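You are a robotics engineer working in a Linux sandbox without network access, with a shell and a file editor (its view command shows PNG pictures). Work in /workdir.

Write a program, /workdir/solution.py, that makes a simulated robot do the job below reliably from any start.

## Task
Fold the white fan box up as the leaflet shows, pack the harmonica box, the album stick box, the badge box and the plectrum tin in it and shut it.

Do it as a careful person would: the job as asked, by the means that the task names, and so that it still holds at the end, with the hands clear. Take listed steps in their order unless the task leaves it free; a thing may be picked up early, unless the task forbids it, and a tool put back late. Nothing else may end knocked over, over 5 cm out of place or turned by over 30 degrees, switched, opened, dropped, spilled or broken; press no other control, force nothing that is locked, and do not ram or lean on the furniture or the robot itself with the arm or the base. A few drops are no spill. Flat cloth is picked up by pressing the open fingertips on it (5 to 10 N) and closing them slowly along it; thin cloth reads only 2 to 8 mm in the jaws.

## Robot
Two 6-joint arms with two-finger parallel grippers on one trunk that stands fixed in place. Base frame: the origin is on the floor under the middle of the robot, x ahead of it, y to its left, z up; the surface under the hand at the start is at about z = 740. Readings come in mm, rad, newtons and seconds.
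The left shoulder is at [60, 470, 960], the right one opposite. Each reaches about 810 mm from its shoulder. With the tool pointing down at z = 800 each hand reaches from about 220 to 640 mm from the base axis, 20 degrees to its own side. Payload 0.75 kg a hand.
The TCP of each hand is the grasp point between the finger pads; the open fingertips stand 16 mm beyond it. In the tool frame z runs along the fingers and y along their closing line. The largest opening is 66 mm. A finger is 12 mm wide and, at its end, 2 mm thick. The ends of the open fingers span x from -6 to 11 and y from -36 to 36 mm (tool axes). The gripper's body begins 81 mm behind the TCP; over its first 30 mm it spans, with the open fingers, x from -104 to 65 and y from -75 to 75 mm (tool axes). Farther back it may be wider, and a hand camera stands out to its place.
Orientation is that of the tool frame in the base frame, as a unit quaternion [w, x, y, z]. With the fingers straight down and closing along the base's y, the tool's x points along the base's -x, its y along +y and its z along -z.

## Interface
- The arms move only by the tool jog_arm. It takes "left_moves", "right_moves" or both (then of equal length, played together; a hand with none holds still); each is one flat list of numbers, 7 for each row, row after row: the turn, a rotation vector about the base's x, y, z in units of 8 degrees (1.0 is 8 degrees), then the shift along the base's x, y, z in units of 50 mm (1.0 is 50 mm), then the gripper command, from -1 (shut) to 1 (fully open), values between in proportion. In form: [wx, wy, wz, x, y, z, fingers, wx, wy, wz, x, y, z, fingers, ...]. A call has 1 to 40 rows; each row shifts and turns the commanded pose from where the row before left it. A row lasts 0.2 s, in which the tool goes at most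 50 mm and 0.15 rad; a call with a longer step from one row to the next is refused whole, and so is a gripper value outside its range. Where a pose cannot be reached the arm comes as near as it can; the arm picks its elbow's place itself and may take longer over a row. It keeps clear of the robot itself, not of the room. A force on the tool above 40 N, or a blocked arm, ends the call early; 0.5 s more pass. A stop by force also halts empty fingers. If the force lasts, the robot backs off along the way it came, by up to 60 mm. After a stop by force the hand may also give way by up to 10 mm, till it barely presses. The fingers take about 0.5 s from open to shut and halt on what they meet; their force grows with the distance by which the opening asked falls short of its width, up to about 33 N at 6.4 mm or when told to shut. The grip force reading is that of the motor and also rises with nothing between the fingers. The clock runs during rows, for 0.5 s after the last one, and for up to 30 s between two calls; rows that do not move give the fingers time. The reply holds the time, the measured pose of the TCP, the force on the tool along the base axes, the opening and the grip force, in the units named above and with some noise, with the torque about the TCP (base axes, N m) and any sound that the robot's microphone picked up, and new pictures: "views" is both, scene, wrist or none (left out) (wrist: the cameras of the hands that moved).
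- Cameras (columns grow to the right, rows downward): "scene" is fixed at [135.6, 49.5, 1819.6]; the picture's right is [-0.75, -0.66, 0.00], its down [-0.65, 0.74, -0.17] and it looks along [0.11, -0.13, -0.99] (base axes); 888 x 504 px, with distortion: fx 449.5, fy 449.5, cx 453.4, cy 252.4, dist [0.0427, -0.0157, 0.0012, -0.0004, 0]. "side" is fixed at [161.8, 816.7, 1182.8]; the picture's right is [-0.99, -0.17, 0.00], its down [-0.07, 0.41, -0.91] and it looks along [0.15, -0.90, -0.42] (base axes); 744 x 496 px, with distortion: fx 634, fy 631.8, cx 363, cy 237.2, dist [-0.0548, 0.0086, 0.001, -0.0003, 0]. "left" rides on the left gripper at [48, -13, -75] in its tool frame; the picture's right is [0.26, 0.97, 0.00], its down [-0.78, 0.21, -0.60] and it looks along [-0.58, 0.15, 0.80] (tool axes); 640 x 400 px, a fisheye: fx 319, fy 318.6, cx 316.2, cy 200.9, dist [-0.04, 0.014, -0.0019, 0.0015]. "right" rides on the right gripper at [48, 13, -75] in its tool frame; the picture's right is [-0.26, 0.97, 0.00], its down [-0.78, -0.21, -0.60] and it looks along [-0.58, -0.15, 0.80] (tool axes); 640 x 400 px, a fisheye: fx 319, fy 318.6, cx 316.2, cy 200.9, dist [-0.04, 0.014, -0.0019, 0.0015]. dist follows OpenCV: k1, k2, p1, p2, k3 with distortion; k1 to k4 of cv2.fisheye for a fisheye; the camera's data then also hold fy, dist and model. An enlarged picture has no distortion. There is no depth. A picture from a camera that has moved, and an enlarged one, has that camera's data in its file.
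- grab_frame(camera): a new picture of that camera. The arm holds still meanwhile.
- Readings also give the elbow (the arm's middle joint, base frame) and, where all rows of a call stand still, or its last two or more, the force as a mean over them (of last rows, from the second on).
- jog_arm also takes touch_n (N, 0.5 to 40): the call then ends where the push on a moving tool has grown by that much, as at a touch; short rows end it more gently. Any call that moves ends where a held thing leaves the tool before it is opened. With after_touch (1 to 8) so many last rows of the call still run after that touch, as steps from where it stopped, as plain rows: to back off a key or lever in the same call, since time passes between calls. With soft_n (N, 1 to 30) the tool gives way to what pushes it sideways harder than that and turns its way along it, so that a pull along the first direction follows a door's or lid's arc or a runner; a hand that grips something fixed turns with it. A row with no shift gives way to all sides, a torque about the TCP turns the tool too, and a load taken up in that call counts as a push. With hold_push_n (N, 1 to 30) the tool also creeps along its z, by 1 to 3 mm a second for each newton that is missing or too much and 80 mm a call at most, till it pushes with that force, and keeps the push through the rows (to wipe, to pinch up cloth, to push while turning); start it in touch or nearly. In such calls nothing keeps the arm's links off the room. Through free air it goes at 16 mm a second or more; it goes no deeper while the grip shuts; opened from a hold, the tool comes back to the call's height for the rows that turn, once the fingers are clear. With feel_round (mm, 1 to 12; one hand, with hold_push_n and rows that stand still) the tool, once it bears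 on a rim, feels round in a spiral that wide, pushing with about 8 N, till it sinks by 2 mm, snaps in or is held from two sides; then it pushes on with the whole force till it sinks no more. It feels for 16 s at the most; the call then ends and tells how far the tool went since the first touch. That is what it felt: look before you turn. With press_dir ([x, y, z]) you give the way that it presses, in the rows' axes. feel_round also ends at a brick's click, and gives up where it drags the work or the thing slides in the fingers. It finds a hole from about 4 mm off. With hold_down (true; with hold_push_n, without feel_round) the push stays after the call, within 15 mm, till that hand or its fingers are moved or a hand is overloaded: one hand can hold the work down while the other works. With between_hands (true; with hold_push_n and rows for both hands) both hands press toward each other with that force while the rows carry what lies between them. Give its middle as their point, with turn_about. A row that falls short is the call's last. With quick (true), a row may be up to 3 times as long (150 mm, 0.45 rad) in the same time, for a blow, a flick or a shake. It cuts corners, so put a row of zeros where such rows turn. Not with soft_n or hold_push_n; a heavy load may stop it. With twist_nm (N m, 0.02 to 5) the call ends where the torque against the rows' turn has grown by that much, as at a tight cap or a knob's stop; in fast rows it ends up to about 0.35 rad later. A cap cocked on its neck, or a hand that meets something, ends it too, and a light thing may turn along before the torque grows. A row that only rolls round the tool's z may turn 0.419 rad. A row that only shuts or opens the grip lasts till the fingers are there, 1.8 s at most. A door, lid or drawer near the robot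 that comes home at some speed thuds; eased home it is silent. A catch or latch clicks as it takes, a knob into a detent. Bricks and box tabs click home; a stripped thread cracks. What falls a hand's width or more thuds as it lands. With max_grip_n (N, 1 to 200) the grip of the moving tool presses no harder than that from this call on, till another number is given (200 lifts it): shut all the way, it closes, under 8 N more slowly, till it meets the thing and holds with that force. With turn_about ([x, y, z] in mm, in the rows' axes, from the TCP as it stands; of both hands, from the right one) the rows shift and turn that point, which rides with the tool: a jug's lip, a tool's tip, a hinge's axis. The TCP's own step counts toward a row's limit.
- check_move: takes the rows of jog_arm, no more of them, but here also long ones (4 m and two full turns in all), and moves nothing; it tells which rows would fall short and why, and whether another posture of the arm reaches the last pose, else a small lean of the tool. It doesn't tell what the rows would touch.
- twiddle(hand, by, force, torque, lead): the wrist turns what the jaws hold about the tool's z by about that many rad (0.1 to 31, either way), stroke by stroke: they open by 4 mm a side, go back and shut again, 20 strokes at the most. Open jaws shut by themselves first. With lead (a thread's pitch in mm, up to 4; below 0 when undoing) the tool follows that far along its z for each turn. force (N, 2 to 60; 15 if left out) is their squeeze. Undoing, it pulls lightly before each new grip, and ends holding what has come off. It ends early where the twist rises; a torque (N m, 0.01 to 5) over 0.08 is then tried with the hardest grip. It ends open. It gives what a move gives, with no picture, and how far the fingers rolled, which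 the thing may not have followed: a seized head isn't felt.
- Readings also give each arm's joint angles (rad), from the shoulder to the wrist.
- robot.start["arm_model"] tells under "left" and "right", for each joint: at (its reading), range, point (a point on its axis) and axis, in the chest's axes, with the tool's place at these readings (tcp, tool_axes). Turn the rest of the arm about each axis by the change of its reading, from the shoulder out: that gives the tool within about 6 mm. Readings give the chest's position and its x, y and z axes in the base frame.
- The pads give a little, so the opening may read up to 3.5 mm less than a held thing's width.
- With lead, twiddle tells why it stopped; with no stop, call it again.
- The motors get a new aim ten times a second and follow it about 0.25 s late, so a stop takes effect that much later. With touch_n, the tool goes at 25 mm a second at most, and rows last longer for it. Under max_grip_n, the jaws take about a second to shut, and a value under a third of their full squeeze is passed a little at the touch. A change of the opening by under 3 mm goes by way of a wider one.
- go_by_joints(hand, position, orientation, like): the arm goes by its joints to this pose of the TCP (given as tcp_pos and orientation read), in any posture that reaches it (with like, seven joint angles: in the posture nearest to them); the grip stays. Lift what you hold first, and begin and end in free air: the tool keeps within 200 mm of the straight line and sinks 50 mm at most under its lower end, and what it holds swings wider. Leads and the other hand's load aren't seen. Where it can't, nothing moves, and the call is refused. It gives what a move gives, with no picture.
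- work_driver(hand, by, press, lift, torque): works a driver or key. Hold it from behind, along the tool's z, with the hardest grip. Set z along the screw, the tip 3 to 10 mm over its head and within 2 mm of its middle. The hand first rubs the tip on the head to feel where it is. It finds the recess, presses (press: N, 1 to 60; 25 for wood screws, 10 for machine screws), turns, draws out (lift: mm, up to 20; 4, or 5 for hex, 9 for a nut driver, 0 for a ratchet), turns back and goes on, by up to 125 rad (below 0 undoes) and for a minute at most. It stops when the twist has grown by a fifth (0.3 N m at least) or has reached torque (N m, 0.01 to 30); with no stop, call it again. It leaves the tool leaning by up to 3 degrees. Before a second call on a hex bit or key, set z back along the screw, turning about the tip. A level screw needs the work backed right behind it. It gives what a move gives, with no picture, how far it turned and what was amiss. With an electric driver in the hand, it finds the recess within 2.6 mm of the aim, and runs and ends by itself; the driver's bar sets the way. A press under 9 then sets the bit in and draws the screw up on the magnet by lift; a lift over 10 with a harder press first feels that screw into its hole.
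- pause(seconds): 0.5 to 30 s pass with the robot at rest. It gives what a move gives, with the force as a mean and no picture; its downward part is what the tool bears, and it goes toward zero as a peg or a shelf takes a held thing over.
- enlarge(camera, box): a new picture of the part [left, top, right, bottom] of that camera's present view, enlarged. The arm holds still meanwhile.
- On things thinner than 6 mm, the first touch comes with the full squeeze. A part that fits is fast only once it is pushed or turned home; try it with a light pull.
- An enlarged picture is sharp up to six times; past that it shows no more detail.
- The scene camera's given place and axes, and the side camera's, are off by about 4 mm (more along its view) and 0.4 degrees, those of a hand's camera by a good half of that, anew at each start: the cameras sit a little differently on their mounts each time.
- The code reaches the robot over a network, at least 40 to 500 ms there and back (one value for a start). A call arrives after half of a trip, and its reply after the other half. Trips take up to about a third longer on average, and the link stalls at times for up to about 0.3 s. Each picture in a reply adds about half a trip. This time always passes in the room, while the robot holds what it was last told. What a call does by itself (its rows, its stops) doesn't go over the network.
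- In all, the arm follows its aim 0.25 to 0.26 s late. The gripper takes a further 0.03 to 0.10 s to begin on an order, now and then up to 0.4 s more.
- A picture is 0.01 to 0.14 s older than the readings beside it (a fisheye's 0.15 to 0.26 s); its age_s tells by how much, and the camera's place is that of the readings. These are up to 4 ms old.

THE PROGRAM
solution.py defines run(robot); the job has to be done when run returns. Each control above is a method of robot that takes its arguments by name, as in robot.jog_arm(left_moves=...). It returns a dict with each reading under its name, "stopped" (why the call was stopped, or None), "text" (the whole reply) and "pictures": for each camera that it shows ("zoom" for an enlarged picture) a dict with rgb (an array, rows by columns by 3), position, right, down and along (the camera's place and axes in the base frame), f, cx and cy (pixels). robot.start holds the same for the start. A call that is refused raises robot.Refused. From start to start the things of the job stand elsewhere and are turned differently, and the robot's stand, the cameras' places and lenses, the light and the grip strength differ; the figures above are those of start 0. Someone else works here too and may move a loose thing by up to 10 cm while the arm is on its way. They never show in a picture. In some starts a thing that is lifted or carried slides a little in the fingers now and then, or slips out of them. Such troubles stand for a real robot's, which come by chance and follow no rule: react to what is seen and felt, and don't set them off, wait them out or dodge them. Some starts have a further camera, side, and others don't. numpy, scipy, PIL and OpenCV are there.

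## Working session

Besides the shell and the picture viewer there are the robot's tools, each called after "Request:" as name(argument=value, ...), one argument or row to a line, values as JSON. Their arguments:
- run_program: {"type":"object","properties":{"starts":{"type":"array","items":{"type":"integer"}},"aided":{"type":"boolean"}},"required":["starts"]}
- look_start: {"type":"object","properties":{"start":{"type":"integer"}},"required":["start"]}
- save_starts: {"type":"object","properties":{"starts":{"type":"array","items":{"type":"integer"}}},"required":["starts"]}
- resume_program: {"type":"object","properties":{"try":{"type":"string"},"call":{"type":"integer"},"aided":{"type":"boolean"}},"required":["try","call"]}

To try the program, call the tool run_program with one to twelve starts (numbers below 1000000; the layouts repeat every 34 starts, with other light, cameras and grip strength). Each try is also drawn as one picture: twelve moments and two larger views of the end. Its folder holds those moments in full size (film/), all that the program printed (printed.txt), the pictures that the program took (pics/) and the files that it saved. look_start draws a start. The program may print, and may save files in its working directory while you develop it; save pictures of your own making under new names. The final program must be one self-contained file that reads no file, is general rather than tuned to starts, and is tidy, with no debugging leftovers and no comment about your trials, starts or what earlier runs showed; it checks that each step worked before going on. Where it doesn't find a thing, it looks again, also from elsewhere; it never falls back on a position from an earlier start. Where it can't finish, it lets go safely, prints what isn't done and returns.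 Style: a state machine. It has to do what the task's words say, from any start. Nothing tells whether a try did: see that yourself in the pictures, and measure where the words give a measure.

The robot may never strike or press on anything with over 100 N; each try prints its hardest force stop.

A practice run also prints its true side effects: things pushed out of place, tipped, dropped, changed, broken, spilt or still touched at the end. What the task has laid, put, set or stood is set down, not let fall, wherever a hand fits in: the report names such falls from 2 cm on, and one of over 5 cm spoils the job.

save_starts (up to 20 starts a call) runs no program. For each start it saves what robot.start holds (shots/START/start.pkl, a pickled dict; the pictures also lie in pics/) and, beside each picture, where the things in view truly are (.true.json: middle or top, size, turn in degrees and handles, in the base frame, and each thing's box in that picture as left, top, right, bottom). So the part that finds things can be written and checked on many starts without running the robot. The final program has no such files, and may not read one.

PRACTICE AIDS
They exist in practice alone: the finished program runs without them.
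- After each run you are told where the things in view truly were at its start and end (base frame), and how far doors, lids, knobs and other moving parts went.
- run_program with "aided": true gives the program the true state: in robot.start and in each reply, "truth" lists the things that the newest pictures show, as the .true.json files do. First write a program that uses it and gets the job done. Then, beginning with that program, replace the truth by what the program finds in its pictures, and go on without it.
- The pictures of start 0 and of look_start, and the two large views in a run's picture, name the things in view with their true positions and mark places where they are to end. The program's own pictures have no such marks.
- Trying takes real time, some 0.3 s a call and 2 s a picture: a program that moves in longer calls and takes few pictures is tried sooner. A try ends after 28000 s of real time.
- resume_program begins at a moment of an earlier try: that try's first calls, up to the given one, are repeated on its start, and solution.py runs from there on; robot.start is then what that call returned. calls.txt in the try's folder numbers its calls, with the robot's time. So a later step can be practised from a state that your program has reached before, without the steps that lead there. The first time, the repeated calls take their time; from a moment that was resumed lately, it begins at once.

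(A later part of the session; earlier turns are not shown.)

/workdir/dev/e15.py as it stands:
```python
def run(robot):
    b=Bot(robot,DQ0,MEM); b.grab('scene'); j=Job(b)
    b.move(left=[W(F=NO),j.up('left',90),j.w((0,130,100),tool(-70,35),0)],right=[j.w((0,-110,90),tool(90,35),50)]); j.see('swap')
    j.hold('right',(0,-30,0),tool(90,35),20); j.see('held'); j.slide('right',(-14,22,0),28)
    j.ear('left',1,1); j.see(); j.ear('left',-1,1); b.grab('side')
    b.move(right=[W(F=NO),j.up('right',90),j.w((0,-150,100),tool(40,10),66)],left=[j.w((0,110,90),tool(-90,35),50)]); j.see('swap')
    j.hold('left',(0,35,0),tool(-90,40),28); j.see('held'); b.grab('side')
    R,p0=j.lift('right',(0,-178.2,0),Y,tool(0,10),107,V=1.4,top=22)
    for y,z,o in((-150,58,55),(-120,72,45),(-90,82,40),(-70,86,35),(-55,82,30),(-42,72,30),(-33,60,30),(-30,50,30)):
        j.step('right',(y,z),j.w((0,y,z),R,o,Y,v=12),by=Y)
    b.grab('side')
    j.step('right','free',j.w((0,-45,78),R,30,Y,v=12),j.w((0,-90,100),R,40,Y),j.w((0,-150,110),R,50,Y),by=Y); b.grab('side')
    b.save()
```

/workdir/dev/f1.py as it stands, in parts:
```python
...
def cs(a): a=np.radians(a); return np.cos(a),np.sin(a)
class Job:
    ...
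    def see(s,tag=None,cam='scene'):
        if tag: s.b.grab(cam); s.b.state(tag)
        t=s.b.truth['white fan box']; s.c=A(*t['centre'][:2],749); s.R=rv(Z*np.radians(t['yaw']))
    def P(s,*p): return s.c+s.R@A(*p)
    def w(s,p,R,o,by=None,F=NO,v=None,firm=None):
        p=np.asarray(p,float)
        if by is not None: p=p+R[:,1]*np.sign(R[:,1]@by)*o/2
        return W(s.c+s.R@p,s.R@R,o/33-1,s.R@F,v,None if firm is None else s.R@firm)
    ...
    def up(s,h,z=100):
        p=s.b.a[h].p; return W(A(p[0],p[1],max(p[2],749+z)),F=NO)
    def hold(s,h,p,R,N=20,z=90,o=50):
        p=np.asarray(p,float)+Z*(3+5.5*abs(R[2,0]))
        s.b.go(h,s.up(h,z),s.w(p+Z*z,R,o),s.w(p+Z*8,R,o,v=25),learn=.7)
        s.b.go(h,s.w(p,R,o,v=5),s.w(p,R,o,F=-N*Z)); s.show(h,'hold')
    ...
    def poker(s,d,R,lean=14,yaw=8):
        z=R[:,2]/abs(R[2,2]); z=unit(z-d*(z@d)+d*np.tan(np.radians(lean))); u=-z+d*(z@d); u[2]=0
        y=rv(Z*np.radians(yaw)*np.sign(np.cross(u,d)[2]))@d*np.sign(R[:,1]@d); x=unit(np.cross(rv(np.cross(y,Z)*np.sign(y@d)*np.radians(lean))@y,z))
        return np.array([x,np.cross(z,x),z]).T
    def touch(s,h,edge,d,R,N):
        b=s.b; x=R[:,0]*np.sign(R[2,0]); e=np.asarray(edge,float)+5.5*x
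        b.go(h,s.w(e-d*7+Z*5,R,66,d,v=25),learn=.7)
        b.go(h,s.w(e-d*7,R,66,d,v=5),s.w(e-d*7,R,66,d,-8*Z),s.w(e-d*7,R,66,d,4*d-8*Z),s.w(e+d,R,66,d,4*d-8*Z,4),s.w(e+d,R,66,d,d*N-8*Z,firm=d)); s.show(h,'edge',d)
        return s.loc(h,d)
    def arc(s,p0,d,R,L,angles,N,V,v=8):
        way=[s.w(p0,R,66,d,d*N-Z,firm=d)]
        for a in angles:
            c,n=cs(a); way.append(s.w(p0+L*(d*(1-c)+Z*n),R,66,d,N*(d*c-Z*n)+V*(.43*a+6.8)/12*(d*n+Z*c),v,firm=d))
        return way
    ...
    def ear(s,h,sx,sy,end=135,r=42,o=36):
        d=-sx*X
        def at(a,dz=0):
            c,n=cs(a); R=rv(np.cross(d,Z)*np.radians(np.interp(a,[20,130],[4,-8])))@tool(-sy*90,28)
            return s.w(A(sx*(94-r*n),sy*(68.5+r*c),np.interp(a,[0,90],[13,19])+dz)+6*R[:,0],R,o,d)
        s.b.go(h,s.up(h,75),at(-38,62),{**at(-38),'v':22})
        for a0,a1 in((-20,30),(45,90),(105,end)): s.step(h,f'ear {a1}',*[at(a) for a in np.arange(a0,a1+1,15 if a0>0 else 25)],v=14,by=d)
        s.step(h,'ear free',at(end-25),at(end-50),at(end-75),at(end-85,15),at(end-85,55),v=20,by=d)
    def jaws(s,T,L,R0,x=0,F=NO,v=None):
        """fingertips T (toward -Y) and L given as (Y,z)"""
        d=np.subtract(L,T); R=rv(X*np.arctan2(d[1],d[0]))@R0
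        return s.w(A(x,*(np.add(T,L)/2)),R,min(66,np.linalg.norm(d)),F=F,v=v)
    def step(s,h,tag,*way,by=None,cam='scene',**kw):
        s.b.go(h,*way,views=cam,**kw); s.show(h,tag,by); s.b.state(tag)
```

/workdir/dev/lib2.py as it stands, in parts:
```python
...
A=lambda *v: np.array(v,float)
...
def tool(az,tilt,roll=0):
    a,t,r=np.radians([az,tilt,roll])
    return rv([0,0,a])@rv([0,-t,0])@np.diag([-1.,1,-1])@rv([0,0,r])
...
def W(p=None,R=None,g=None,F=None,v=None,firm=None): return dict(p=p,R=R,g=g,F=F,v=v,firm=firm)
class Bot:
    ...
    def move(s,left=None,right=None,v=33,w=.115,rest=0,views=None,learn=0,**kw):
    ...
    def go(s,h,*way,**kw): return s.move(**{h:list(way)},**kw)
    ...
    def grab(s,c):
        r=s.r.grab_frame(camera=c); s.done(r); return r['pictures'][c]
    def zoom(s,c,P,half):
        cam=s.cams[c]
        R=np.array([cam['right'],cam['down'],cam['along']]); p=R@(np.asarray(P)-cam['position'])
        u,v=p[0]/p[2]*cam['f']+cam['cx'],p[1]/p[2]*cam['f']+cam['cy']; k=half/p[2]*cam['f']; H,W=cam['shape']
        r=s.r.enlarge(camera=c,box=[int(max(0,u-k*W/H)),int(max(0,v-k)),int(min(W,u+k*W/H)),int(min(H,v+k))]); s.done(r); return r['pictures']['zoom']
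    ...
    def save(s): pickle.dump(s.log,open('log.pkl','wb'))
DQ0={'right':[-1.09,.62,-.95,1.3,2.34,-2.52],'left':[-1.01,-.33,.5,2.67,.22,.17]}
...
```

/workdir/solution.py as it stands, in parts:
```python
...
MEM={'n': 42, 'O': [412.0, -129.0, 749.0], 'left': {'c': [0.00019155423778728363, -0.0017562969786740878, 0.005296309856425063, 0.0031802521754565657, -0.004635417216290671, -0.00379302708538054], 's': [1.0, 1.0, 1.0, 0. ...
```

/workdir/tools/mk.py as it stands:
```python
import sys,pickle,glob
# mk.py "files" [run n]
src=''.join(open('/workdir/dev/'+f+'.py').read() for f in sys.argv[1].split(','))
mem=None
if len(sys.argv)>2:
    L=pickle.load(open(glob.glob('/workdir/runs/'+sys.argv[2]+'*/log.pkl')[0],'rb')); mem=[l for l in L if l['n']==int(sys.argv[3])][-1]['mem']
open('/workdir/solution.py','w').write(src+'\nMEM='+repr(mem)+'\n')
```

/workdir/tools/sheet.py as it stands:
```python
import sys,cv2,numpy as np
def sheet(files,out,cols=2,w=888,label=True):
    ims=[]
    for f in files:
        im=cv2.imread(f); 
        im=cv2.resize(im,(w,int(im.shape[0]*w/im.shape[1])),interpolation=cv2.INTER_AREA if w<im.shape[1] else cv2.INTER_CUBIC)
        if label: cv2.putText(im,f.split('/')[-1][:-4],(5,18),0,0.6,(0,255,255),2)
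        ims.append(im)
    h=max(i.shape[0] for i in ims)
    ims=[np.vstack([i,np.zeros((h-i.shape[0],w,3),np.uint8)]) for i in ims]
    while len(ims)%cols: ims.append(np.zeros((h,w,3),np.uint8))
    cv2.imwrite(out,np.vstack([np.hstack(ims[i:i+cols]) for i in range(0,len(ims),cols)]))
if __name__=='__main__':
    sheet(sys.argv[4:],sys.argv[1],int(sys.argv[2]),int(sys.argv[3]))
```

Request:
resume_program(
  try="031_start0",
  call=13,
  aided=true,
)

```text
start 0: the program ran to its end; ended at 90 s after 43 calls; force stops 0; side effects: fan box is still touched; picture: runs/032_start0/film.png
truly, at the start (base frame, mm): white fan box middle [412.0, -129.0, 750.0], turned 0.0 degrees; harmonica box middle [359.0, 318.0, 760.0], turned 108.0 degrees; white fan box inside top [412.0, -127.0, 752.0], turned 0.0 degrees; album stick box middle [311.0, -363.0, 758.0], turned -176.0 degrees; badge box middle [394.0, -443.0, 758.0], turned -158.0 degrees; plectrum tin middle [282.0, 212.0, 758.0], turned -55.0 degrees; white fan box left lid wing middle [308.0, 64.0, 750.0], turned to 0.0 degrees (shut 90.0, open 0.0); white fan box lid middle [412.0, 61.0, 750.0], turned to 0.0 degrees (shut 90.0, open 0.0); white fan box left back ear middle [298.0, -32.0, 750.0], turned to 0.0 degrees (shut 90.0, open 0.0); white fan box back wall middle [412.0, -31.0, 750.0], turned to -0.0 degrees (shut 90.0, open 0.0); packing project board middle [397.0, -70.0, 744.0], turned -90.0 degrees; white fan box lid flap middle [412.0, 148.0, 750.0], turned to 0.0 degrees (shut 90.0, open 0.0); white fan box left side middle [297.0, -129.0, 750.0], turned to 0.0 degrees (shut 90.0, open 0.0); white fan box right lid wing middle [516.0, 64.0, 750.0], turned to 0.0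 degrees (shut 90.0, open 0.0); white fan box right back ear middle [526.0, -32.0, 750.0], turned to 0.0 degrees (shut 90.0, open 0.0); white fan box right side middle [527.0, -129.0, 750.0], turned to 0.0 degrees (shut 90.0, open 0.0)
truly, at the end (base frame, mm): white fan box middle [397.0, -91.0, 750.0], turned 0.0 degrees; harmonica box middle [359.0, 318.0, 760.0], turned 108.0 degrees; white fan box inside top [397.0, -89.0, 752.0], turned 0.0 degrees; album stick box middle [311.0, -363.0, 758.0], turned -176.0 degrees; badge box middle [394.0, -443.0, 758.0], turned -158.0 degrees; plectrum tin middle [282.0, 212.0, 758.0], turned -55.0 degrees; packing project board middle [397.0, -70.0, 744.0], turned -90.0 degrees; white fan box back wall middle [398.0, 6.0, 750.0], turned to 0.2 degrees (shut 90.0, open 0.0); white fan box right back ear middle [482.0, -11.0, 787.0], turned to 65.4 degrees (shut 90.0, open 0.0); white fan box right side middle [502.0, -91.0, 770.0], turned to 51.3 degrees (shut 90.0, open 0.0); white fan box left side middle [283.0, -91.0, 751.0], turned to 0.1 degrees (shut 90.0, open 0.0); white fan box inner wall middle [397.0, -245.0, 757.0], turned to -1.0 degrees (shut 90.0, open 0.0); white fan box left back ear middle [283.0, 6.0, 751.0], turned to 0.3 degrees (shut 90.0, open 0.0); white fan box wall top middle [397.0, -217.0, 752.0], turned to 11.9 degrees (shut 90.0, open 0.0); white fan box front wall middle [397.0, -188.0, 751.0], turned to 0.4 degrees (shut 90.0, open 0.0); white fan box lid middle [398.0, 98.0, 751.0], turned to -0.1 degrees (shut 90.0, open 0.0)
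truly, parts that move: white fan box left lid wing turns from 90 (shut) to 0 (open) degrees: 0 at the start, 0 to 0 on the way, 0 at the end; white fan box lid turns from 90 (shut) to 0 (open) degrees: 0 at the start, -0.1 to 0.1 on the way, -0.1 at the end; white fan box left back ear turns from 90 (shut) to 0 (open) degrees: 0 at the start, 0 to 0.3 on the way, 0.3 at the end; white fan box back wall turns from 90 (shut) to 0 (open) degrees: -0 at the start, -0 to 0.2 on the way, 0.2 at the end; white fan box lid flap turns from 90 (shut) to 0 (open) degrees: 0 at the start, 0 to 0 on the way, 0 at the end; white fan box left side turns from 90 (shut) to 0 (open) degrees: 0 at the start, 0 to 0.1 on the way, 0.1 at the end; white fan box right lid wing turns from 90 (shut) to 0 (open) degrees: 0 at the start, 0 to 0 on the way, 0 at the end; white fan box right back ear turns from 90 (shut) to 0 (open) degrees: 0 at the start, 0 to 129.7 on the way, 65.4 at the end
46.3  12.5] err [ 8.8  2.3 -3.6] F [-1.   8.6  5.5] w 36.5 t 51.5
[59] ear 135 box [-16.  36.   1.] -1.0 0 {'rs': 51, 'rbe': 65}
[60] ear free l [-63.4  95.8  62.8] err [-1.6 -5.  -5.7] F [ 1.3 -0.2 -2.6] w 36.1 t 53.5
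[60] ear free box [-16.  36.   1.] -1.0 0 {'rs': 51, 'rbe': 65}
[63] swap box [-16.  36.   1.] -1.0 0 {'rs': 51, 'rbe': 65}
[65] hold l [-3.9 27.8  8.8] err [-4.  -7.2  2.3] F [ 4.4 -6.8 25.7] w 50.0 t 62.6
[66] held box [-15.  35.   1.] -1.0 0 {'rs': 51, 'rbe': 65}
[70] edge r [   6.2 -179.3    1.3] err [ 0.7 -1.4  0.4] F [-0.9 -8.4  2.8] w 65.5 t 69.0
[71] primed box [-16.  36.   1.] -1.0 0 {'rs': 51, 'rbe': 65, 'fw': 1}
[73] edge r [   4.8 -178.6    1.2] err [-0.8 -0.5  0.3] F [ -1.4 -10.9   2.3] w 65.8 t 73.6
[74] lifted r [   3.7 -164.5   41.6] err [-1.3  5.8  0.2] F [ 0.4 -3.3 -3.6] w 64.8 t 76.5
[74]  box [-16.  36.   1.] -1.0 0 {'rs': 51, 'rbe': 65, 'fw': 2, 'wt': 29, 'iw': 13}
[75] (-150, 58) r [   1.4 -151.    58.3] err [ 1.6 -1.4  0. ] F [ 0.7 -0.9 -2. ] w 54.3 t 77.7
[75] (-150, 58) box [-16.  36.   1.] -1.0 0 {'rs': 51, 'rbe': 65, 'wt': 11, 'iw': -1}
[76] (-120, 72) r [   2.1 -121.7   72.3] err [ 2.4 -1.6  0.2] F [-1.9 -2.6 -0.3] w 45.3 t 79.1
[76] (-120, 72) box [-16.  36.   1.] -1.0 0 {'rs': 51, 'rbe': 65, 'wt': 11, 'iw': -1}
[77] (-90, 82) r [  2.7 -90.8  83.1] err [ 2.8 -0.8  1. ] F [-0.5 -0.7  0.6] w 40.2 t 81.0
[77] (-90, 82) box [-16.  36.   1.] 0.0 0 {'rs': 51, 'rbe': 65, 'wt': 11, 'iw': -1}
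[78] (-70, 86) r [  1.9 -72.6  86.4] err [ 2.1 -2.5  0.2] F [-1.1 -2.1  0. ] w 35.3 t 82.4
[78] (-70, 86) box [-16.  36.   1.] 0.0 0 {'rs': 51, 'rbe': 65, 'wt': 11, 'iw': -1}
[79] (-55, 82) r [  2.1 -57.7  82.5] err [ 2.2 -2.7  0.4] F [-1.3 -1.7  0.5] w 30.1 t 83.8
[79] (-55, 82) box [-16.  36.   1.] 0.0 0 {'rs': 51, 'rbe': 65, 'wt': 11, 'iw': -1}
[80] (-42, 72) r [  2.1 -43.7  73.2] err [ 2.2 -1.7  1.1] F [-2.2 -1.3  0.5] w 30.1 t 85.0
[80] (-42, 72) box [-16.  36.   1.] 0.0 0 {'rs': 51, 'rbe': 65, 'wt': 11, 'iw': -1}
[81] (-33, 60) r [  4.9 -38.3  65.6] err [ 5.  -5.4  5.6] F [ -9.3 -17.5  10.2] w 30.1 t 86.2
[81] (-33, 60) box [-16.  37.   1.] 0.0 0 {'rs': 51, 'rbe': 65, 'wt': 11, 'iw': -1}
[82] (-30, 50) r [ 11.3 -37.4  61.7] err [11.4 -7.6 11.8] F [-10.  -18.2  15.6] w 30.1 t 87.1
[82] (-30, 50) box [-15.  38.   1.] 0.0 0 {'rs': 51, 'rbe': 65, 'wt': 11, 'iw': -1}
[84] free r [   0.5 -152.3  109.7] err [ 0.7 -2.3 -0.5] F [ 2.1  2.5 -1.2] w 49.9 t 89.6
[84] free box [-15.  38.   1.] 0.0 0 {'rs': 51, 'rbe': 65, 'wt': 11, 'iw': -1}
```

```bash
cd /workdir; cat runs/031_start0/calls.txt | cut -c1-80 | sed -n '1,3p;26,46p'; R=$(ls -d runs/* | tail -1); cat $R/printed.txt | cut -c1-190 | head -30
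```

```text
1 1.4 s go_by_joints
2 2.8 s go_by_joints
3 5.9 s jog_arm
26 43.2 s jog_arm
27 46.1 s jog_arm
28 47.7 s jog_arm
29 49.2 s jog_arm
30 49.5 s grab_frame
31 51.1 s jog_arm
32 51.3 s grab_frame
33 53.7 s jog_arm
34 55.4 s jog_arm
35 57.0 s jog_arm
36 58.5 s jog_arm
37 60.5 s jog_arm
38 63.2 s jog_arm
39 64.9 s jog_arm
40 66.5 s jog_arm
41 67.9 s jog_arm
42 69.9 s jog_arm
43 70.2 s grab_frame
44 73.2 s jog_arm
45 73.4 s grab_frame
46 75.8 s jog_arm
   44 ['stopped in row 11 (left hand): the arm was blocked (hand on something outside); the commanded pose is now the measured one']
  STOP stopped in row 11 (left hand): the arm was blocked (hand on something outside); the commanded pose is now the measured one
[45] swap box [-9. 24.  2.] 0.0 0 {'rs': 61}
[47] hold r [  1.7 -28.5   6.9] err [1.7 1.5 0.7] F [ 4.   4.1 20.5] w 50.3 t 31.7
[48] held box [-9. 24.  1.] 0.0 0 {'rs': 61}
[50] slid box [-15.  37.   1.] -1.0 0 {'rs': 61}
[52] ear 30 l [ 82.1 116.1   6.3] err [ 8.9  5.4 -6.1] F [ 8.1 -3.7 -1.9] w 37.0 t 39.0
[52] ear 30 box [-16.  37.   1.] -1.0 0 {'rs': 71, 'rbe': 16}
[53] ear 90 l [49.5 72.2  9.8] err [-3.1 -1.6 -6.3] F [-2.2  5.   2.2] w 36.8 t 40.8
[53] ear 90 box [-16.  37.   1.] -1.0 0 {'rs': 71, 'rbe': 87}
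[54] ear 135 l [66.6 47.7 12.1] err [ 1.5  3.6 -4. ] F [-3.7  6.7  4.2] w 36.8 t 42.1
[54] ear 135 box [-16.  36.   1.] -1.0 0 {'rs': 50, 'rbe': 129}
[55] ear free l [59.3 99.9 60.3] err [-2.9 -0.8 -8.2] F [-0.4  0.4 -2.3] w 36.8 t 44.1
[55] ear free box [-16.  36.   1.] -1.0 0 {'rs': 51, 'rbe': 65}
[57] ear 30 l [-84.7 102.1   7.6] err [-11.7  -8.2  -4.7] F [-4.7  1.7  4.3] w 36.6 t 48.5
[57] ear 30 box [-16.  36.   1.] -1.0 0 {'rs': 51, 'rbe': 65}
[58] ear 90 l [-52.2  74.    9.7] err [ 0.2  0.2 -6.5] F [-2.6  5.4  2.7] w 36.4 t 50.0
[58] ear 90 box [-15.  36.   1.] -1.0 0 {'rs': 51, 'rbe': 65}
[59] ear 135 l [-56.2  46.3  12.5] err [ 8.8  2.3 -3.6] F [-1.   8.6  5.5] w 36.5 t 51.5
[59] ear 135 box [-16.  36.   1.] -1.0 0 {'rs': 51, 'rbe': 65}
[60] ear free l [-63.4  95.8  62.8] err [-1.6 -5.  -5.7] F [ 1.3 -0.2 -2.6] w 36.1 t 53.5
[60] ear free box [-16.  36.   1.] -1.0 0 {'rs': 51, 'rbe': 65}
[63] swap box [-16.  36.   1.] -1.0 0 {'rs': 51, 'rbe': 65}
[65] hold l [-3.9 27.8  8.8] err [-4.  -7.2  2.3] F [ 4.4 -6.8 25.7] w 50.0 t 62.6
[66] held box [-15.  35.   1.] -1.0 0 {'rs': 51, 'rbe': 65}
[70] edge r [   6.2 -179.3    1.3] err [ 0.7 -1.4  0.4] F [-0.9 -8.4  2.8] w 65.5 t 69.0
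[71] primed box [-16.  36.   1.] -1.0 0 {'rs': 51, 'rbe': 65, 'fw': 1}
[73] edge r [   4.8 -178.6    1.2] err [-0.8 -0.5  0.3] F [ -1.4 -10.9   2.3] w 65.8 t 73.6
[74] lifted r [   3.7 -164.5   41.6] err [-1.3  5.8  0.2] F [ 0.4 -3.3 -3.6] w 64.8 t 76.5
[74]  box [-16.  36.   1.] -1.0 0 {'rs': 51, 'rbe': 65, 'fw': 2, 'wt': 29, 'iw': 13}
```

```bash
cd /workdir
python3 - <<'E'
s=open('dev/f1.py').read()
s=s.replace("np.interp(a,[0,90],[13,19])+dz","(np.interp(a,[20,135],[24,12]) if dz is None else 12+dz)").replace("def at(a,dz=0)","def at(a,dz=None)")
s=s.replace("at(-38,62)","at(-38,63)").replace("at(end-25),at(end-50),at(end-75),at(end-85,15),at(end-85,55)","at(end-25,0),at(end-50,0),at(end-75,0),at(end-90,5),at(end-90,58)")
s+='''    def front(s):
        h='right'; b=s.b; d=Y; R=s.poker(d,tool(0,10)); e=A(0,-178.2,0)
        b.move(right=[s.up(h,90),s.w(e-d*7+Z*90,R,66,d),s.w(e-d*7+Z*25,R,66,d)],left=[W(F=-30*Z-3*d)])
        p0=s.touch(h,e,d,R,10); s.step(h,'end up',*s.arc(p0,d,R,56,[10,20,30],9,1.5),by=d)
        x,z0=p0[0],p0[2]
        s.step(h,'under',s.w((x,-160,22),R,66,d,4*d,10),s.w((x,-145,8),R,66,d,4*d,10),s.w((x,-135,z0),R,66,d,3*d-2*Z,8),by=d)
        s.step(h,'corner',s.w((x,-121,z0),R,66,d,5*d-2*Z,5),by=d)
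        for a,r in((15,47),(30,44),(45,42),(60,40),(75,40),(92,40)):
            c,n=cs(a); s.step(h,f'front {a}',s.w((x,-71-r*c-1.5*n,z0+r*n-1),R,66,d,3*(d*n+Z*c),10),by=d)
        b.grab('side')
        s.step(h,'free',s.w((x,-100,35),R,66,d),s.w((x,-125,35),R,66,d),s.w((x,-135,110),R,66,d),by=d); b.grab('side')
'''
open('dev/f1.py','w').write(s)
s=open('dev/e15.py').read()
s=s[:s.index("    R,p0=j.lift")]+"    j.front()\n    b.save()\n"
open('dev/e15.py','w').write(s)
E
python3 tools/mk.py lib2,f1,e15 031 42
```

```text
(no output)
```

Request:
resume_program(
  try="031_start0",
  call=42,
  aided=true,
)

```text
start 0: the program ran to its end; ended at 130 s after 40 calls; force stops 0; side effects: fan box is still touched; fan box right back ear is still touched; picture: runs/033_start0/film.png
truly, at the start (base frame, mm): white fan box middle [412.0, -129.0, 750.0], turned 0.0 degrees; harmonica box middle [359.0, 318.0, 760.0], turned 108.0 degrees; white fan box inside top [412.0, -127.0, 752.0], turned 0.0 degrees; album stick box middle [311.0, -363.0, 758.0], turned -176.0 degrees; badge box middle [394.0, -443.0, 758.0], turned -158.0 degrees; plectrum tin middle [282.0, 212.0, 758.0], turned -55.0 degrees; white fan box left lid wing middle [308.0, 64.0, 750.0], turned to 0.0 degrees (shut 90.0, open 0.0); white fan box lid middle [412.0, 61.0, 750.0], turned to 0.0 degrees (shut 90.0, open 0.0); white fan box left back ear middle [298.0, -32.0, 750.0], turned to 0.0 degrees (shut 90.0, open 0.0); white fan box back wall middle [412.0, -31.0, 750.0], turned to -0.0 degrees (shut 90.0, open 0.0); packing project board middle [397.0, -70.0, 744.0], turned -90.0 degrees; white fan box lid flap middle [412.0, 148.0, 750.0], turned to 0.0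 degrees (shut 90.0, open 0.0); white fan box left side middle [297.0, -129.0, 750.0], turned to 0.0 degrees (shut 90.0, open 0.0); white fan box right lid wing middle [516.0, 64.0, 750.0], turned to 0.0 degrees (shut 90.0, open 0.0); white fan box right back ear middle [526.0, -32.0, 750.0], turned to 0.0 degrees (shut 90.0, open 0.0); white fan box right side middle [527.0, -129.0, 750.0], turned to 0.0 degrees (shut 90.0, open 0.0)
truly, at the end (base frame, mm): white fan box middle [405.0, -113.0, 750.0], turned 0.0 degrees; harmonica box middle [359.0, 318.0, 760.0], turned 108.0 degrees; white fan box inside top [405.0, -111.0, 752.0], turned 0.0 degrees; album stick box middle [311.0, -363.0, 758.0], turned -176.0 degrees; badge box middle [394.0, -443.0, 758.0], turned -158.0 degrees; plectrum tin middle [282.0, 212.0, 758.0], turned -55.0 degrees; packing project board middle [397.0, -70.0, 744.0], turned -90.0 degrees; white fan box back wall middle [405.0, -16.0, 750.0], turned to 0.2 degrees (shut 90.0, open 0.0); white fan box left back ear middle [328.0, -29.0, 783.0], turned to 56.7 degrees (shut 90.0, open 0.0); white fan box right back ear middle [483.0, -32.0, 785.0], turned to 62.9 degrees (shut 90.0, open 0.0); white fan box left side middle [305.0, -112.0, 774.0], turned to 66.2 degrees (shut 90.0, open 0.0); white fan box right side middle [505.0, -114.0, 773.0], turned to 62.9 degrees (shut 90.0, open 0.0); white fan box right front ear middle [481.0, -193.0, 785.0], turned to 66.7 degrees (shut 90.0, open 0.0); white fan box left front ear middle [329.0, -193.0, 784.0], turned to 64.1 degrees (shut 90.0, open 0.0); white fan box front wall middle [404.0, -210.0, 750.0], turned to -0.0 degrees (shut 90.0, open 0.0); white fan box wall top middle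 [404.0, -239.0, 750.0], turned to 0.1 degrees (shut 90.0, open 0.0)
truly, parts that move: white fan box left lid wing turns from 90 (shut) to 0 (open) degrees: 0 at the start, 0 to 0 on the way, 0 at the end; white fan box lid turns from 90 (shut) to 0 (open) degrees: 0 at the start, -0.1 to 0 on the way, -0 at the end; white fan box left back ear turns from 90 (shut) to 0 (open) degrees: 0 at the start, -0.4 to 117.6 on the way, 56.7 at the end; white fan box back wall turns from 90 (shut) to 0 (open) degrees: -0 at the start, -0 to 0.2 on the way, 0.2 at the end; white fan box lid flap turns from 90 (shut) to 0 (open) degrees: 0 at the start, 0 to 0 on the way, 0 at the end; white fan box left side turns from 90 (shut) to 0 (open) degrees: 0 at the start, 0 to 134.3 on the way, 66.2 at the end; white fan box right lid wing turns from 90 (shut) to 0 (open) degrees: 0 at the start, 0 to 0 on the way, 0 at the end; white fan box right back ear turns from 90 (shut) to 0 (open) degrees: 0 at the start, -2.1 to 130.8 on the way, 62.9 at the end
': 64}
[60] ear free l [-64.1 104.2  65.4] err [ 0.1  0.7 -1.8] F [-1.  -0.3 -1.5] w 36.0 t 99.5
[60] ear free box [-8. 16.  1.] 0.0 0 {'rfe': 66, 'ls': 66, 'rs': 62, 'lbe': 59, 'rbe': 66, 'lfe': 64}
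[63] swap box [-8. 16.  1.] 0.0 0 {'rfe': 66, 'ls': 66, 'rs': 62, 'lbe': 59, 'rbe': 66, 'lfe': 64}
[65] hold l [ 0.  33.9  8.8] err [ 0.  -1.1  2.2] F [ 4.9 -5.  27.2] w 49.9 t 108.3
[66] held box [-7. 15.  1.] -1.0 0 {'rfe': 66, 'ls': 66, 'rs': 62, 'lbe': 56, 'rbe': 63, 'lfe': 64}
[70] edge r [   5.8 -179.3    1.3] err [ 0.1 -1.3  0.3] F [-0.7 -9.5  0.5] w 65.6 t 114.7
[71] end up r [   0.5 -156.3   29.8] err [-6.1 14.8  0.5] F [ 0.2 -1.1 -1.7] w 64.2 t 116.8
[71] end up box [-7. 16.  1.] 0.0 0 {'rfe': 66, 'ls': 66, 'rs': 62, 'lbe': 56, 'rbe': 62, 'lfe': 64}
[72] under r [   5.7 -132.     3.6] err [-0.2  2.3  2.1] F [-4.4 -5.2  9. ] w 64.5 t 119.0
[72] under box [-7. 16.  1.] 0.0 0 {'rfe': 66, 'ls': 66, 'rs': 62, 'lbe': 56, 'rbe': 62, 'lfe': 64}
[73] corner r [   8.6 -123.4    3.9] err [ 3.  -3.   2.3] F [-1.7 -6.3  9.6] w 64.8 t 120.5
[73] corner box [-7. 16.  1.] 0.0 0 {'rfe': 66, 'ls': 66, 'rs': 62, 'lbe': 56, 'rbe': 62, 'lfe': 64}
[74] front 15 r [   7.7 -114.8   13.8] err [1.8 1.2 1.3] F [-0.4 -1.  -2.1] w 64.3 t 121.7
[74] front 15 box [-7. 16.  1.] 0.0 0 {'rfe': 66, 'ls': 66, 'rs': 62, 'lbe': 56, 'rbe': 62, 'lfe': 64}
[75] front 30 r [   6.7 -106.    24.2] err [0.8 3.  1.8] F [ 1.3 -0.4 -1.5] w 64.3 t 122.9
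[75] front 30 box [-7. 16.  1.] 0.0 0 {'rfe': 66, 'ls': 66, 'rs': 62, 'lbe': 56, 'rbe': 62, 'lfe': 64}
[76] front 45 r [  6.1 -97.1  31.5] err [0.2 3.8 1.4] F [ 1.1 -0.3 -2.3] w 64.3 t 124.2
[76] front 45 box [-7. 16.  1.] 0.0 0 {'rfe': 66, 'ls': 66, 'rs': 62, 'lbe': 56, 'rbe': 62, 'lfe': 64}
[77] front 60 r [  5.9 -87.2  36.8] err [-0.   4.3  1.9] F [-2.2 -1.7  0.7] w 64.3 t 125.4
[77] front 60 box [-7. 16.  1.] 0.0 0 {'rfe': 66, 'ls': 66, 'rs': 62, 'lbe': 56, 'rbe': 62, 'lfe': 64}
[78] front 75 r [  4.6 -77.3  40.2] err [-1.3  4.7  1.2] F [-3.  -2.1  0.2] w 64.3 t 126.6
[78] front 75 box [-7. 16.  1.] 0.0 0 {'rfe': 66, 'ls': 66, 'rs': 62, 'lbe': 56, 'rbe': 62, 'lfe': 64}
[79] front 92 r [  4.5 -66.   40.6] err [-1.5  4.3  0.2] F [-2.3 -2.3  0.9] w 64.3 t 127.8
[79] front 92 box [-7. 16.  1.] 0.0 0 {'rfe': 66, 'ls': 66, 'rs': 62, 'lbe': 56, 'rbe': 62, 'lfe': 64}
[81] free r [   6.5 -134.2  109.1] err [ 0.7 -0.1 -1.2] F [-0.3 -0.8 -2.1] w 64.3 t 129.9
[81] free box [-7. 16.  1.] 0.0 0 {'rfe': 66, 'ls': 66, 'rs': 62, 'lbe': 56, 'rbe': 62, 'lfe': 64}
```

```bash
cd /workdir; R=$(ls -d runs/* | tail -1); cat $R/printed.txt | cut -c1-190 | head -26; python3 tools/sheet.py /tmp/s.png 2 744 $R/pics/*_side.png
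```

```text
[45] swap box [3. 0. 1.] 0.0 0 {'rfe': 70, 'ls': 57, 'rs': 69, 'rbe': -2, 'lfe': 65}
[47] hold r [ -0.2 -28.1   7. ] err [-0.2  1.9  0.8] F [ 4.8  2.5 18.8] w 50.2 t 77.5
[48] held box [3. 0. 1.] 0.0 0 {'rfe': 66, 'ls': 57, 'rs': 69, 'rbe': -2, 'lfe': 65}
[50] slid box [-8. 16.  1.] 0.0 0 {'rfe': 66, 'ls': 57, 'rs': 69, 'rbe': -2, 'lfe': 65}
[52] ear 30 l [ 77.7 114.2  19. ] err [ 4.7  3.9 -1.1] F [ 5.4 -4.5 -1.9] w 36.3 t 84.7
[52] ear 30 box [-8. 16.  1.] 0.0 0 {'rfe': 66, 'ls': 57, 'rs': 79, 'rbe': 20, 'lfe': 65}
[53] ear 90 l [53.8 76.4 12.4] err [ 1.6  2.6 -1.4] F [-3.   5.5  1.8] w 36.2 t 86.3
[53] ear 90 box [-8. 16.  1.] 0.0 0 {'rfe': 66, 'ls': 57, 'rs': 76, 'rbe': 81, 'lfe': 65}
[54] ear 135 l [67.3 47.8 12.5] err [2.6 3.6 3.3] F [-5.   6.5  5.5] w 36.0 t 87.7
[54] ear 135 box [-8. 16.  1.] 0.0 0 {'rfe': 66, 'ls': 57, 'rs': 60, 'rbe': 130, 'lfe': 65}
[55] ear free l [ 65.3 105.3  65. ] err [ 0.9  1.8 -2.1] F [-0.9 -1.  -2. ] w 36.2 t 89.9
[55] ear free box [-8. 16.  1.] 0.0 0 {'rfe': 66, 'ls': 57, 'rs': 62, 'rbe': 66, 'lfe': 65}
[57] ear 30 l [-77.3 109.4  19.1] err [-4.4 -1.  -1.1] F [-3.6  3.3  2.6] w 36.2 t 94.3
[57] ear 30 box [-8. 16.  1.] 0.0 0 {'rfe': 66, 'ls': 78, 'rs': 62, 'lbe': 23, 'rbe': 66, 'lfe': 64}
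[58] ear 90 l [-52.2  75.9  12.3] err [ 0.1  2.2 -1.6] F [-3.3  3.9  0. ] w 36.1 t 95.9
[58] ear 90 box [-8. 16.  1.] 0.0 0 {'rfe': 66, 'ls': 72, 'rs': 62, 'lbe': 82, 'rbe': 66, 'lfe': 64}
[59] ear 135 l [-52.1  50.1  12.6] err [12.7  6.4  3.5] F [-0.8  5.7  2.8] w 36.0 t 97.2
[59] ear 135 box [-8. 16.  1.] 0.0 0 {'rfe': 66, 'ls': 69, 'rs': 62, 'lbe': 117, 'rbe': 66, 'lfe': 64}
[60] ear free l [-64.1 104.2  65.4] err [ 0.1  0.7 -1.8] F [-1.  -0.3 -1.5] w 36.0 t 99.5
[60] ear free box [-8. 16.  1.] 0.0 0 {'rfe': 66, 'ls': 66, 'rs': 62, 'lbe': 59, 'rbe': 66, 'lfe': 64}
[63] swap box [-8. 16.  1.] 0.0 0 {'rfe': 66, 'ls': 66, 'rs': 62, 'lbe': 59, 'rbe': 66, 'lfe': 64}
[65] hold l [ 0.  33.9  8.8] err [ 0.  -1.1  2.2] F [ 4.9 -5.  27.2] w 49.9 t 108.3
[66] held box [-7. 15.  1.] -1.0 0 {'rfe': 66, 'ls': 66, 'rs': 62, 'lbe': 56, 'rbe': 63, 'lfe': 64}
[70] edge r [   5.8 -179.3    1.3] err [ 0.1 -1.3  0.3] F [-0.7 -9.5  0.5] w 65.6 t 114.7
[71] end up r [   0.5 -156.3   29.8] err [-6.1 14.8  0.5] F [ 0.2 -1.1 -1.7] w 64.2 t 116.8
[71] end up box [-7. 16.  1.] 0.0 0 {'rfe': 66, 'ls': 66, 'rs': 62, 'lbe': 56, 'rbe': 62, 'lfe': 64}
```

View /tmp/s.png

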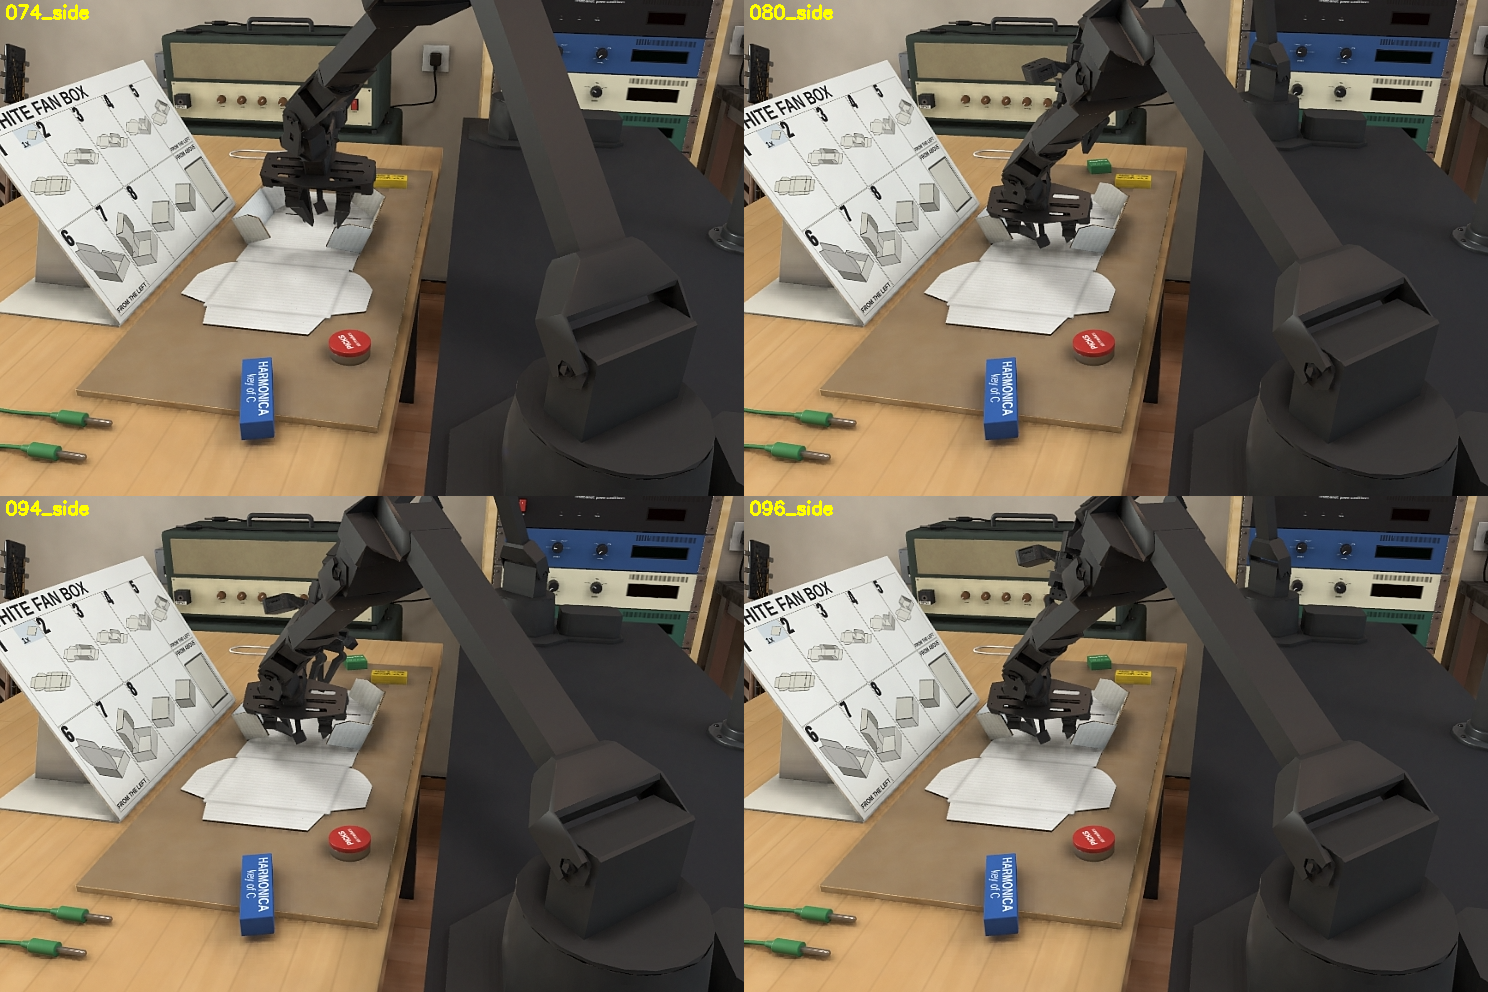

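```bash
cd /workdir; python3 - <<'E'
s=open('dev/f1.py').read()
s=s.replace("np.interp(a,[20,135],[24,12]) if dz is None else 12+dz","np.interp(a,[20,135],[25,17]) if dz is None else 17+dz")
s=s.replace('''        p0=s.touch(h,e,d,R,10); s.step(h,'end up',''','''        p0=s.touch(h,e,d,R,10); s.step(h,'primed',*s.arc(p0,d,R,56,[8],10,1.5),s.w(p0+Z*5,R,66,d,5*d,v=3),s.w(p0+Z*5-d*5,R,66,d,v=3),by=d)
        p0=s.touch(h,e,d,R,10); s.step(h,'end up',''')
s+='''    def roll(s):
        h='right'; b=s.b; R0=tool(0,6); J=lambda T,L,**k: s.jaws(T,L,R0,**k)
        b.go(h,J((-170,80),(-129,109)),J((-170,40),(-129,69)),learn=.7)
        for T,L in(((-140,40),(-99,69)),((-110,40),(-69,69)),((-90,40),(-49,69)),((-73,40),(-33,68)),((-72,40),(-28,53)),((-72,35),(-33,35)),((-72,27),(-46,25)),((-72,24),(-56,23)),((-71,24),(-63,23))):
            s.step(h,f'roll {T} {L}',J(T,L,v=12),by=Y)
            if L[1] in(68,35,25) or L[0]==-63: b.zoom('side',s.P(0,-60,40),90)
        s.step(h,'open',J((-80,24),(-52,24)),J((-80,70),(-52,70)),by=Y); b.zoom('side',s.P(0,-60,40),90)
'''
open('dev/f1.py','w').write(s)
E
cat > dev/e15.py <<'E'
def run(robot):
    b=Bot(robot,DQ0,MEM); b.grab('scene'); j=Job(b)
    b.go('left',W(F=NO),j.w((0,35,16),tool(-90,42),50),j.w((0,35,16),tool(-90,42),30)); j.hold('left',(0,35,0),tool(-90,42),28,z=10,o=30); j.see('held')
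    j.front(); j.roll()
    b.save()
E
python3 tools/mk.py lib2,f1,e15 033 66
```

```text
(no output)
```

Request:
resume_program(
  try="033_start0",
  call=66,
  aided=true,
)

```text
start 0: the program ran to its end; ended at 160 s after 39 calls; force stops 1, the hardest at 40 N; side effects: fan box is still touched; picture: runs/034_start0/film.png
truly, at the start (base frame, mm): white fan box middle [412.0, -129.0, 750.0], turned 0.0 degrees; harmonica box middle [359.0, 318.0, 760.0], turned 108.0 degrees; white fan box inside top [412.0, -127.0, 752.0], turned 0.0 degrees; album stick box middle [311.0, -363.0, 758.0], turned -176.0 degrees; badge box middle [394.0, -443.0, 758.0], turned -158.0 degrees; plectrum tin middle [282.0, 212.0, 758.0], turned -55.0 degrees; white fan box left lid wing middle [308.0, 64.0, 750.0], turned to 0.0 degrees (shut 90.0, open 0.0); white fan box lid middle [412.0, 61.0, 750.0], turned to 0.0 degrees (shut 90.0, open 0.0); white fan box left back ear middle [298.0, -32.0, 750.0], turned to 0.0 degrees (shut 90.0, open 0.0); white fan box back wall middle [412.0, -31.0, 750.0], turned to -0.0 degrees (shut 90.0, open 0.0); packing project board middle [397.0, -70.0, 744.0], turned -90.0 degrees; white fan box lid flap middle [412.0, 148.0, 750.0], turned to 0.0 degrees (shut 90.0, open 0.0); white fan box left side middle [297.0, -129.0, 750.0], turned to 0.0 degrees (shut 90.0, open 0.0); white fan box right lid wing middle [516.0, 64.0, 750.0], turned to 0.0 degrees (shut 90.0, open 0.0); white fan box right back ear middle [526.0, -32.0, 750.0], turned to 0.0 degrees (shut 90.0, open 0.0); white fan box right side middle [527.0, -129.0, 750.0], turned to 0.0 degrees (shut 90.0, open 0.0)
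truly, at the end (base frame, mm): white fan box middle [409.0, -46.0, 750.0], turned -2.0 degrees; harmonica box middle [359.0, 318.0, 760.0], turned 108.0 degrees; white fan box inside top [409.0, -44.0, 752.0], turned -2.0 degrees; album stick box middle [311.0, -363.0, 758.0], turned -176.0 degrees; badge box middle [394.0, -443.0, 758.0], turned -158.0 degrees; plectrum tin middle [282.0, 213.0, 758.0], turned -54.0 degrees; packing project board middle [397.0, -70.0, 744.0], turned -90.0 degrees; white fan box front wall middle [405.0, -143.0, 751.0], turned to 0.7 degrees (shut 90.0, open 0.0); white fan box wall top middle [403.0, -172.0, 751.0], turned to 0.9 degrees (shut 90.0, open 0.0); white fan box inner wall middle [402.0, -200.0, 752.0], turned to 0.8 degrees (shut 90.0, open 0.0); white fan box right front ear middle [482.0, -129.0, 785.0], turned to 66.7 degrees (shut 90.0, open 0.0); white fan box left front ear middle [330.0, -124.0, 784.0], turned to 64.0 degrees (shut 90.0, open 0.0); white fan box right side middle [509.0, -50.0, 773.0], turned to 62.9 degrees (shut 90.0, open 0.0); white fan box left side middle [310.0, -42.0, 774.0], turned to 66.2 degrees (shut 90.0, open 0.0); white fan box back wall middle [413.0, 51.0, 750.0], turned to -0.0 degrees (shut 90.0, open 0.0); white fan box right back ear middle [491.0, 32.0, 785.0], turned to 61.5 degrees (shut 90.0, open 0.0)
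truly, parts that move: white fan box left lid wing turns from 90 (shut) to 0 (open) degrees: 0 at the start, 0 to 0 on the way, 0 at the end; white fan box lid turns from 90 (shut) to 0 (open) degrees: 0 at the start, -0.1 to 0 on the way, -0 at the end; white fan box left back ear turns from 90 (shut) to 0 (open) degrees: 0 at the start, -0.4 to 117.6 on the way, 56.7 at the end; white fan box back wall turns from 90 (shut) to 0 (open) degrees: -0 at the start, -0 to 0.2 on the way, -0 at the end; white fan box lid flap turns from 90 (shut) to 0 (open) degrees: 0 at the start, 0 to 0 on the way, 0 at the end; white fan box left side turns from 90 (shut) to 0 (open) degrees: 0 at the start, 0 to 78.7 on the way, 66.2 at the end; white fan box right lid wing turns from 90 (shut) to 0 (open) degrees: 0 at the start, 0 to 0 on the way, 0 at the end; white fan box right back ear turns from 90 (shut) to 0 (open) degrees: 0 at the start, -2.1 to 130.8 on the way, 61.5 at the end
2 box [-3. 83.  1.] -2.0 0 {'lbe': 56, 'rbe': 61, 'ls': 66, 'rs': 62, 'lfe': 64, 'rfe': 66}
[88] free r [   2.4 -132.9  108.7] err [-2.   1.2 -1.5] F [-0.5 -0.1 -1.5] w 64.1 t 142.3
[88] free box [-3. 83.  1.] -2.0 0 {'lbe': 56, 'rbe': 61, 'ls': 66, 'rs': 62, 'lfe': 64, 'rfe': 66}
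[91] roll (-140, 40) (-99, 69) r [   1.4 -138.5   40.9] err [1.5 1.5 1. ] F [-2.  -1.3  1.4] w 50.5 t 146.0
[91] roll (-140, 40) (-99, 69) box [-3. 83.  1.] -2.0 0 {'lbe': 56, 'rbe': 61, 'ls': 66, 'rs': 62, 'lfe': 64, 'rfe': 66}
[92] roll (-110, 40) (-69, 69) r [   1.  -109.4   41. ] err [1.1 0.7 1.1] F [-1.7 -0.5  1.6] w 50.5 t 147.4
[92] roll (-110, 40) (-69, 69) box [-3. 83.  1.] -2.0 0 {'lbe': 56, 'rbe': 61, 'ls': 66, 'rs': 62, 'lfe': 64, 'rfe': 66}
[93] roll (-90, 40) (-49, 69) r [  1.  -88.9  41.5] err [1.  1.2 1.6] F [-3.3 -0.6  0.9] w 50.5 t 148.6
[93] roll (-90, 40) (-49, 69) box [-3. 83.  1.] -2.0 0 {'lbe': 56, 'rbe': 61, 'ls': 66, 'rs': 62, 'lfe': 64, 'rfe': 66}
[94] roll (-73, 40) (-33, 68) r [  2.3 -71.4  41.6] err [2.5 1.3 1.7] F [-1.9 -1.6  1.6] w 48.5 t 149.8
[94] roll (-73, 40) (-33, 68) box [-3. 83.  1.] -2.0 0 {'lbe': 56, 'rbe': 61, 'ls': 66, 'rs': 62, 'lfe': 64, 'rfe': 66}
[96] roll (-72, 40) (-28, 53) r [  1.9 -70.6  40.8] err [2.  1.2 0.7] F [-1.9 -2.1  1.2] w 45.5 t 151.9
[96] roll (-72, 40) (-28, 53) box [-3. 83.  1.] -2.0 0 {'lbe': 56, 'rbe': 61, 'ls': 66, 'rs': 62, 'lfe': 64, 'rfe': 66}
[97] roll (-72, 35) (-33, 35) r [  0.5 -70.3  37.1] err [0.8 1.8 2.3] F [-1.7 -2.5  1.1] w 39.1 t 153.4
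[97] roll (-72, 35) (-33, 35) box [-3. 83.  1.] -2.0 0 {'lbe': 56, 'rbe': 61, 'ls': 66, 'rs': 62, 'lfe': 64, 'rfe': 66}
[99] roll (-72, 27) (-46, 25) r [  1.8 -70.3  28.3] err [1.9 1.7 1.4] F [-2.  -2.7  0.7] w 26.2 t 155.2
[99] roll (-72, 27) (-46, 25) box [-3. 83.  1.] -2.0 0 {'lbe': 56, 'rbe': 61, 'ls': 66, 'rs': 62, 'lfe': 64, 'rfe': 66}
[101] roll (-72, 24) (-56, 23) r [  0.1 -70.8  23.9] err [ 0.2  1.4 -0. ] F [ 2.   2.2 -1.3] w 16.4 t 156.6
[101] roll (-72, 24) (-56, 23) box [-3. 83.  1.] -2.0 0 {'lbe': 56, 'rbe': 61, 'ls': 66, 'rs': 62, 'lfe': 64, 'rfe': 66}
[102] roll (-71, 24) (-63, 23) r [  2.3 -69.8  26.1] err [2.4 1.5 2.1] F [-1.3 -2.   1.2] w 8.6 t 157.6
[102] roll (-71, 24) (-63, 23) box [-3. 83.  1.] -2.0 0 {'lbe': 56, 'rbe': 61, 'ls': 66, 'rs': 62, 'lfe': 64, 'rfe': 66}
[104] open r [  0.8 -78.7  70.8] err [0.9 1.4 0.8] F [-0.8  0.6 -1.5] w 28.1 t 159.5
[104] open box [-3. 83.  1.] -2.0 0 {'lbe': 56, 'rbe': 61, 'ls': 66, 'rs': 62, 'lfe': 64, 'rfe': 66}
```

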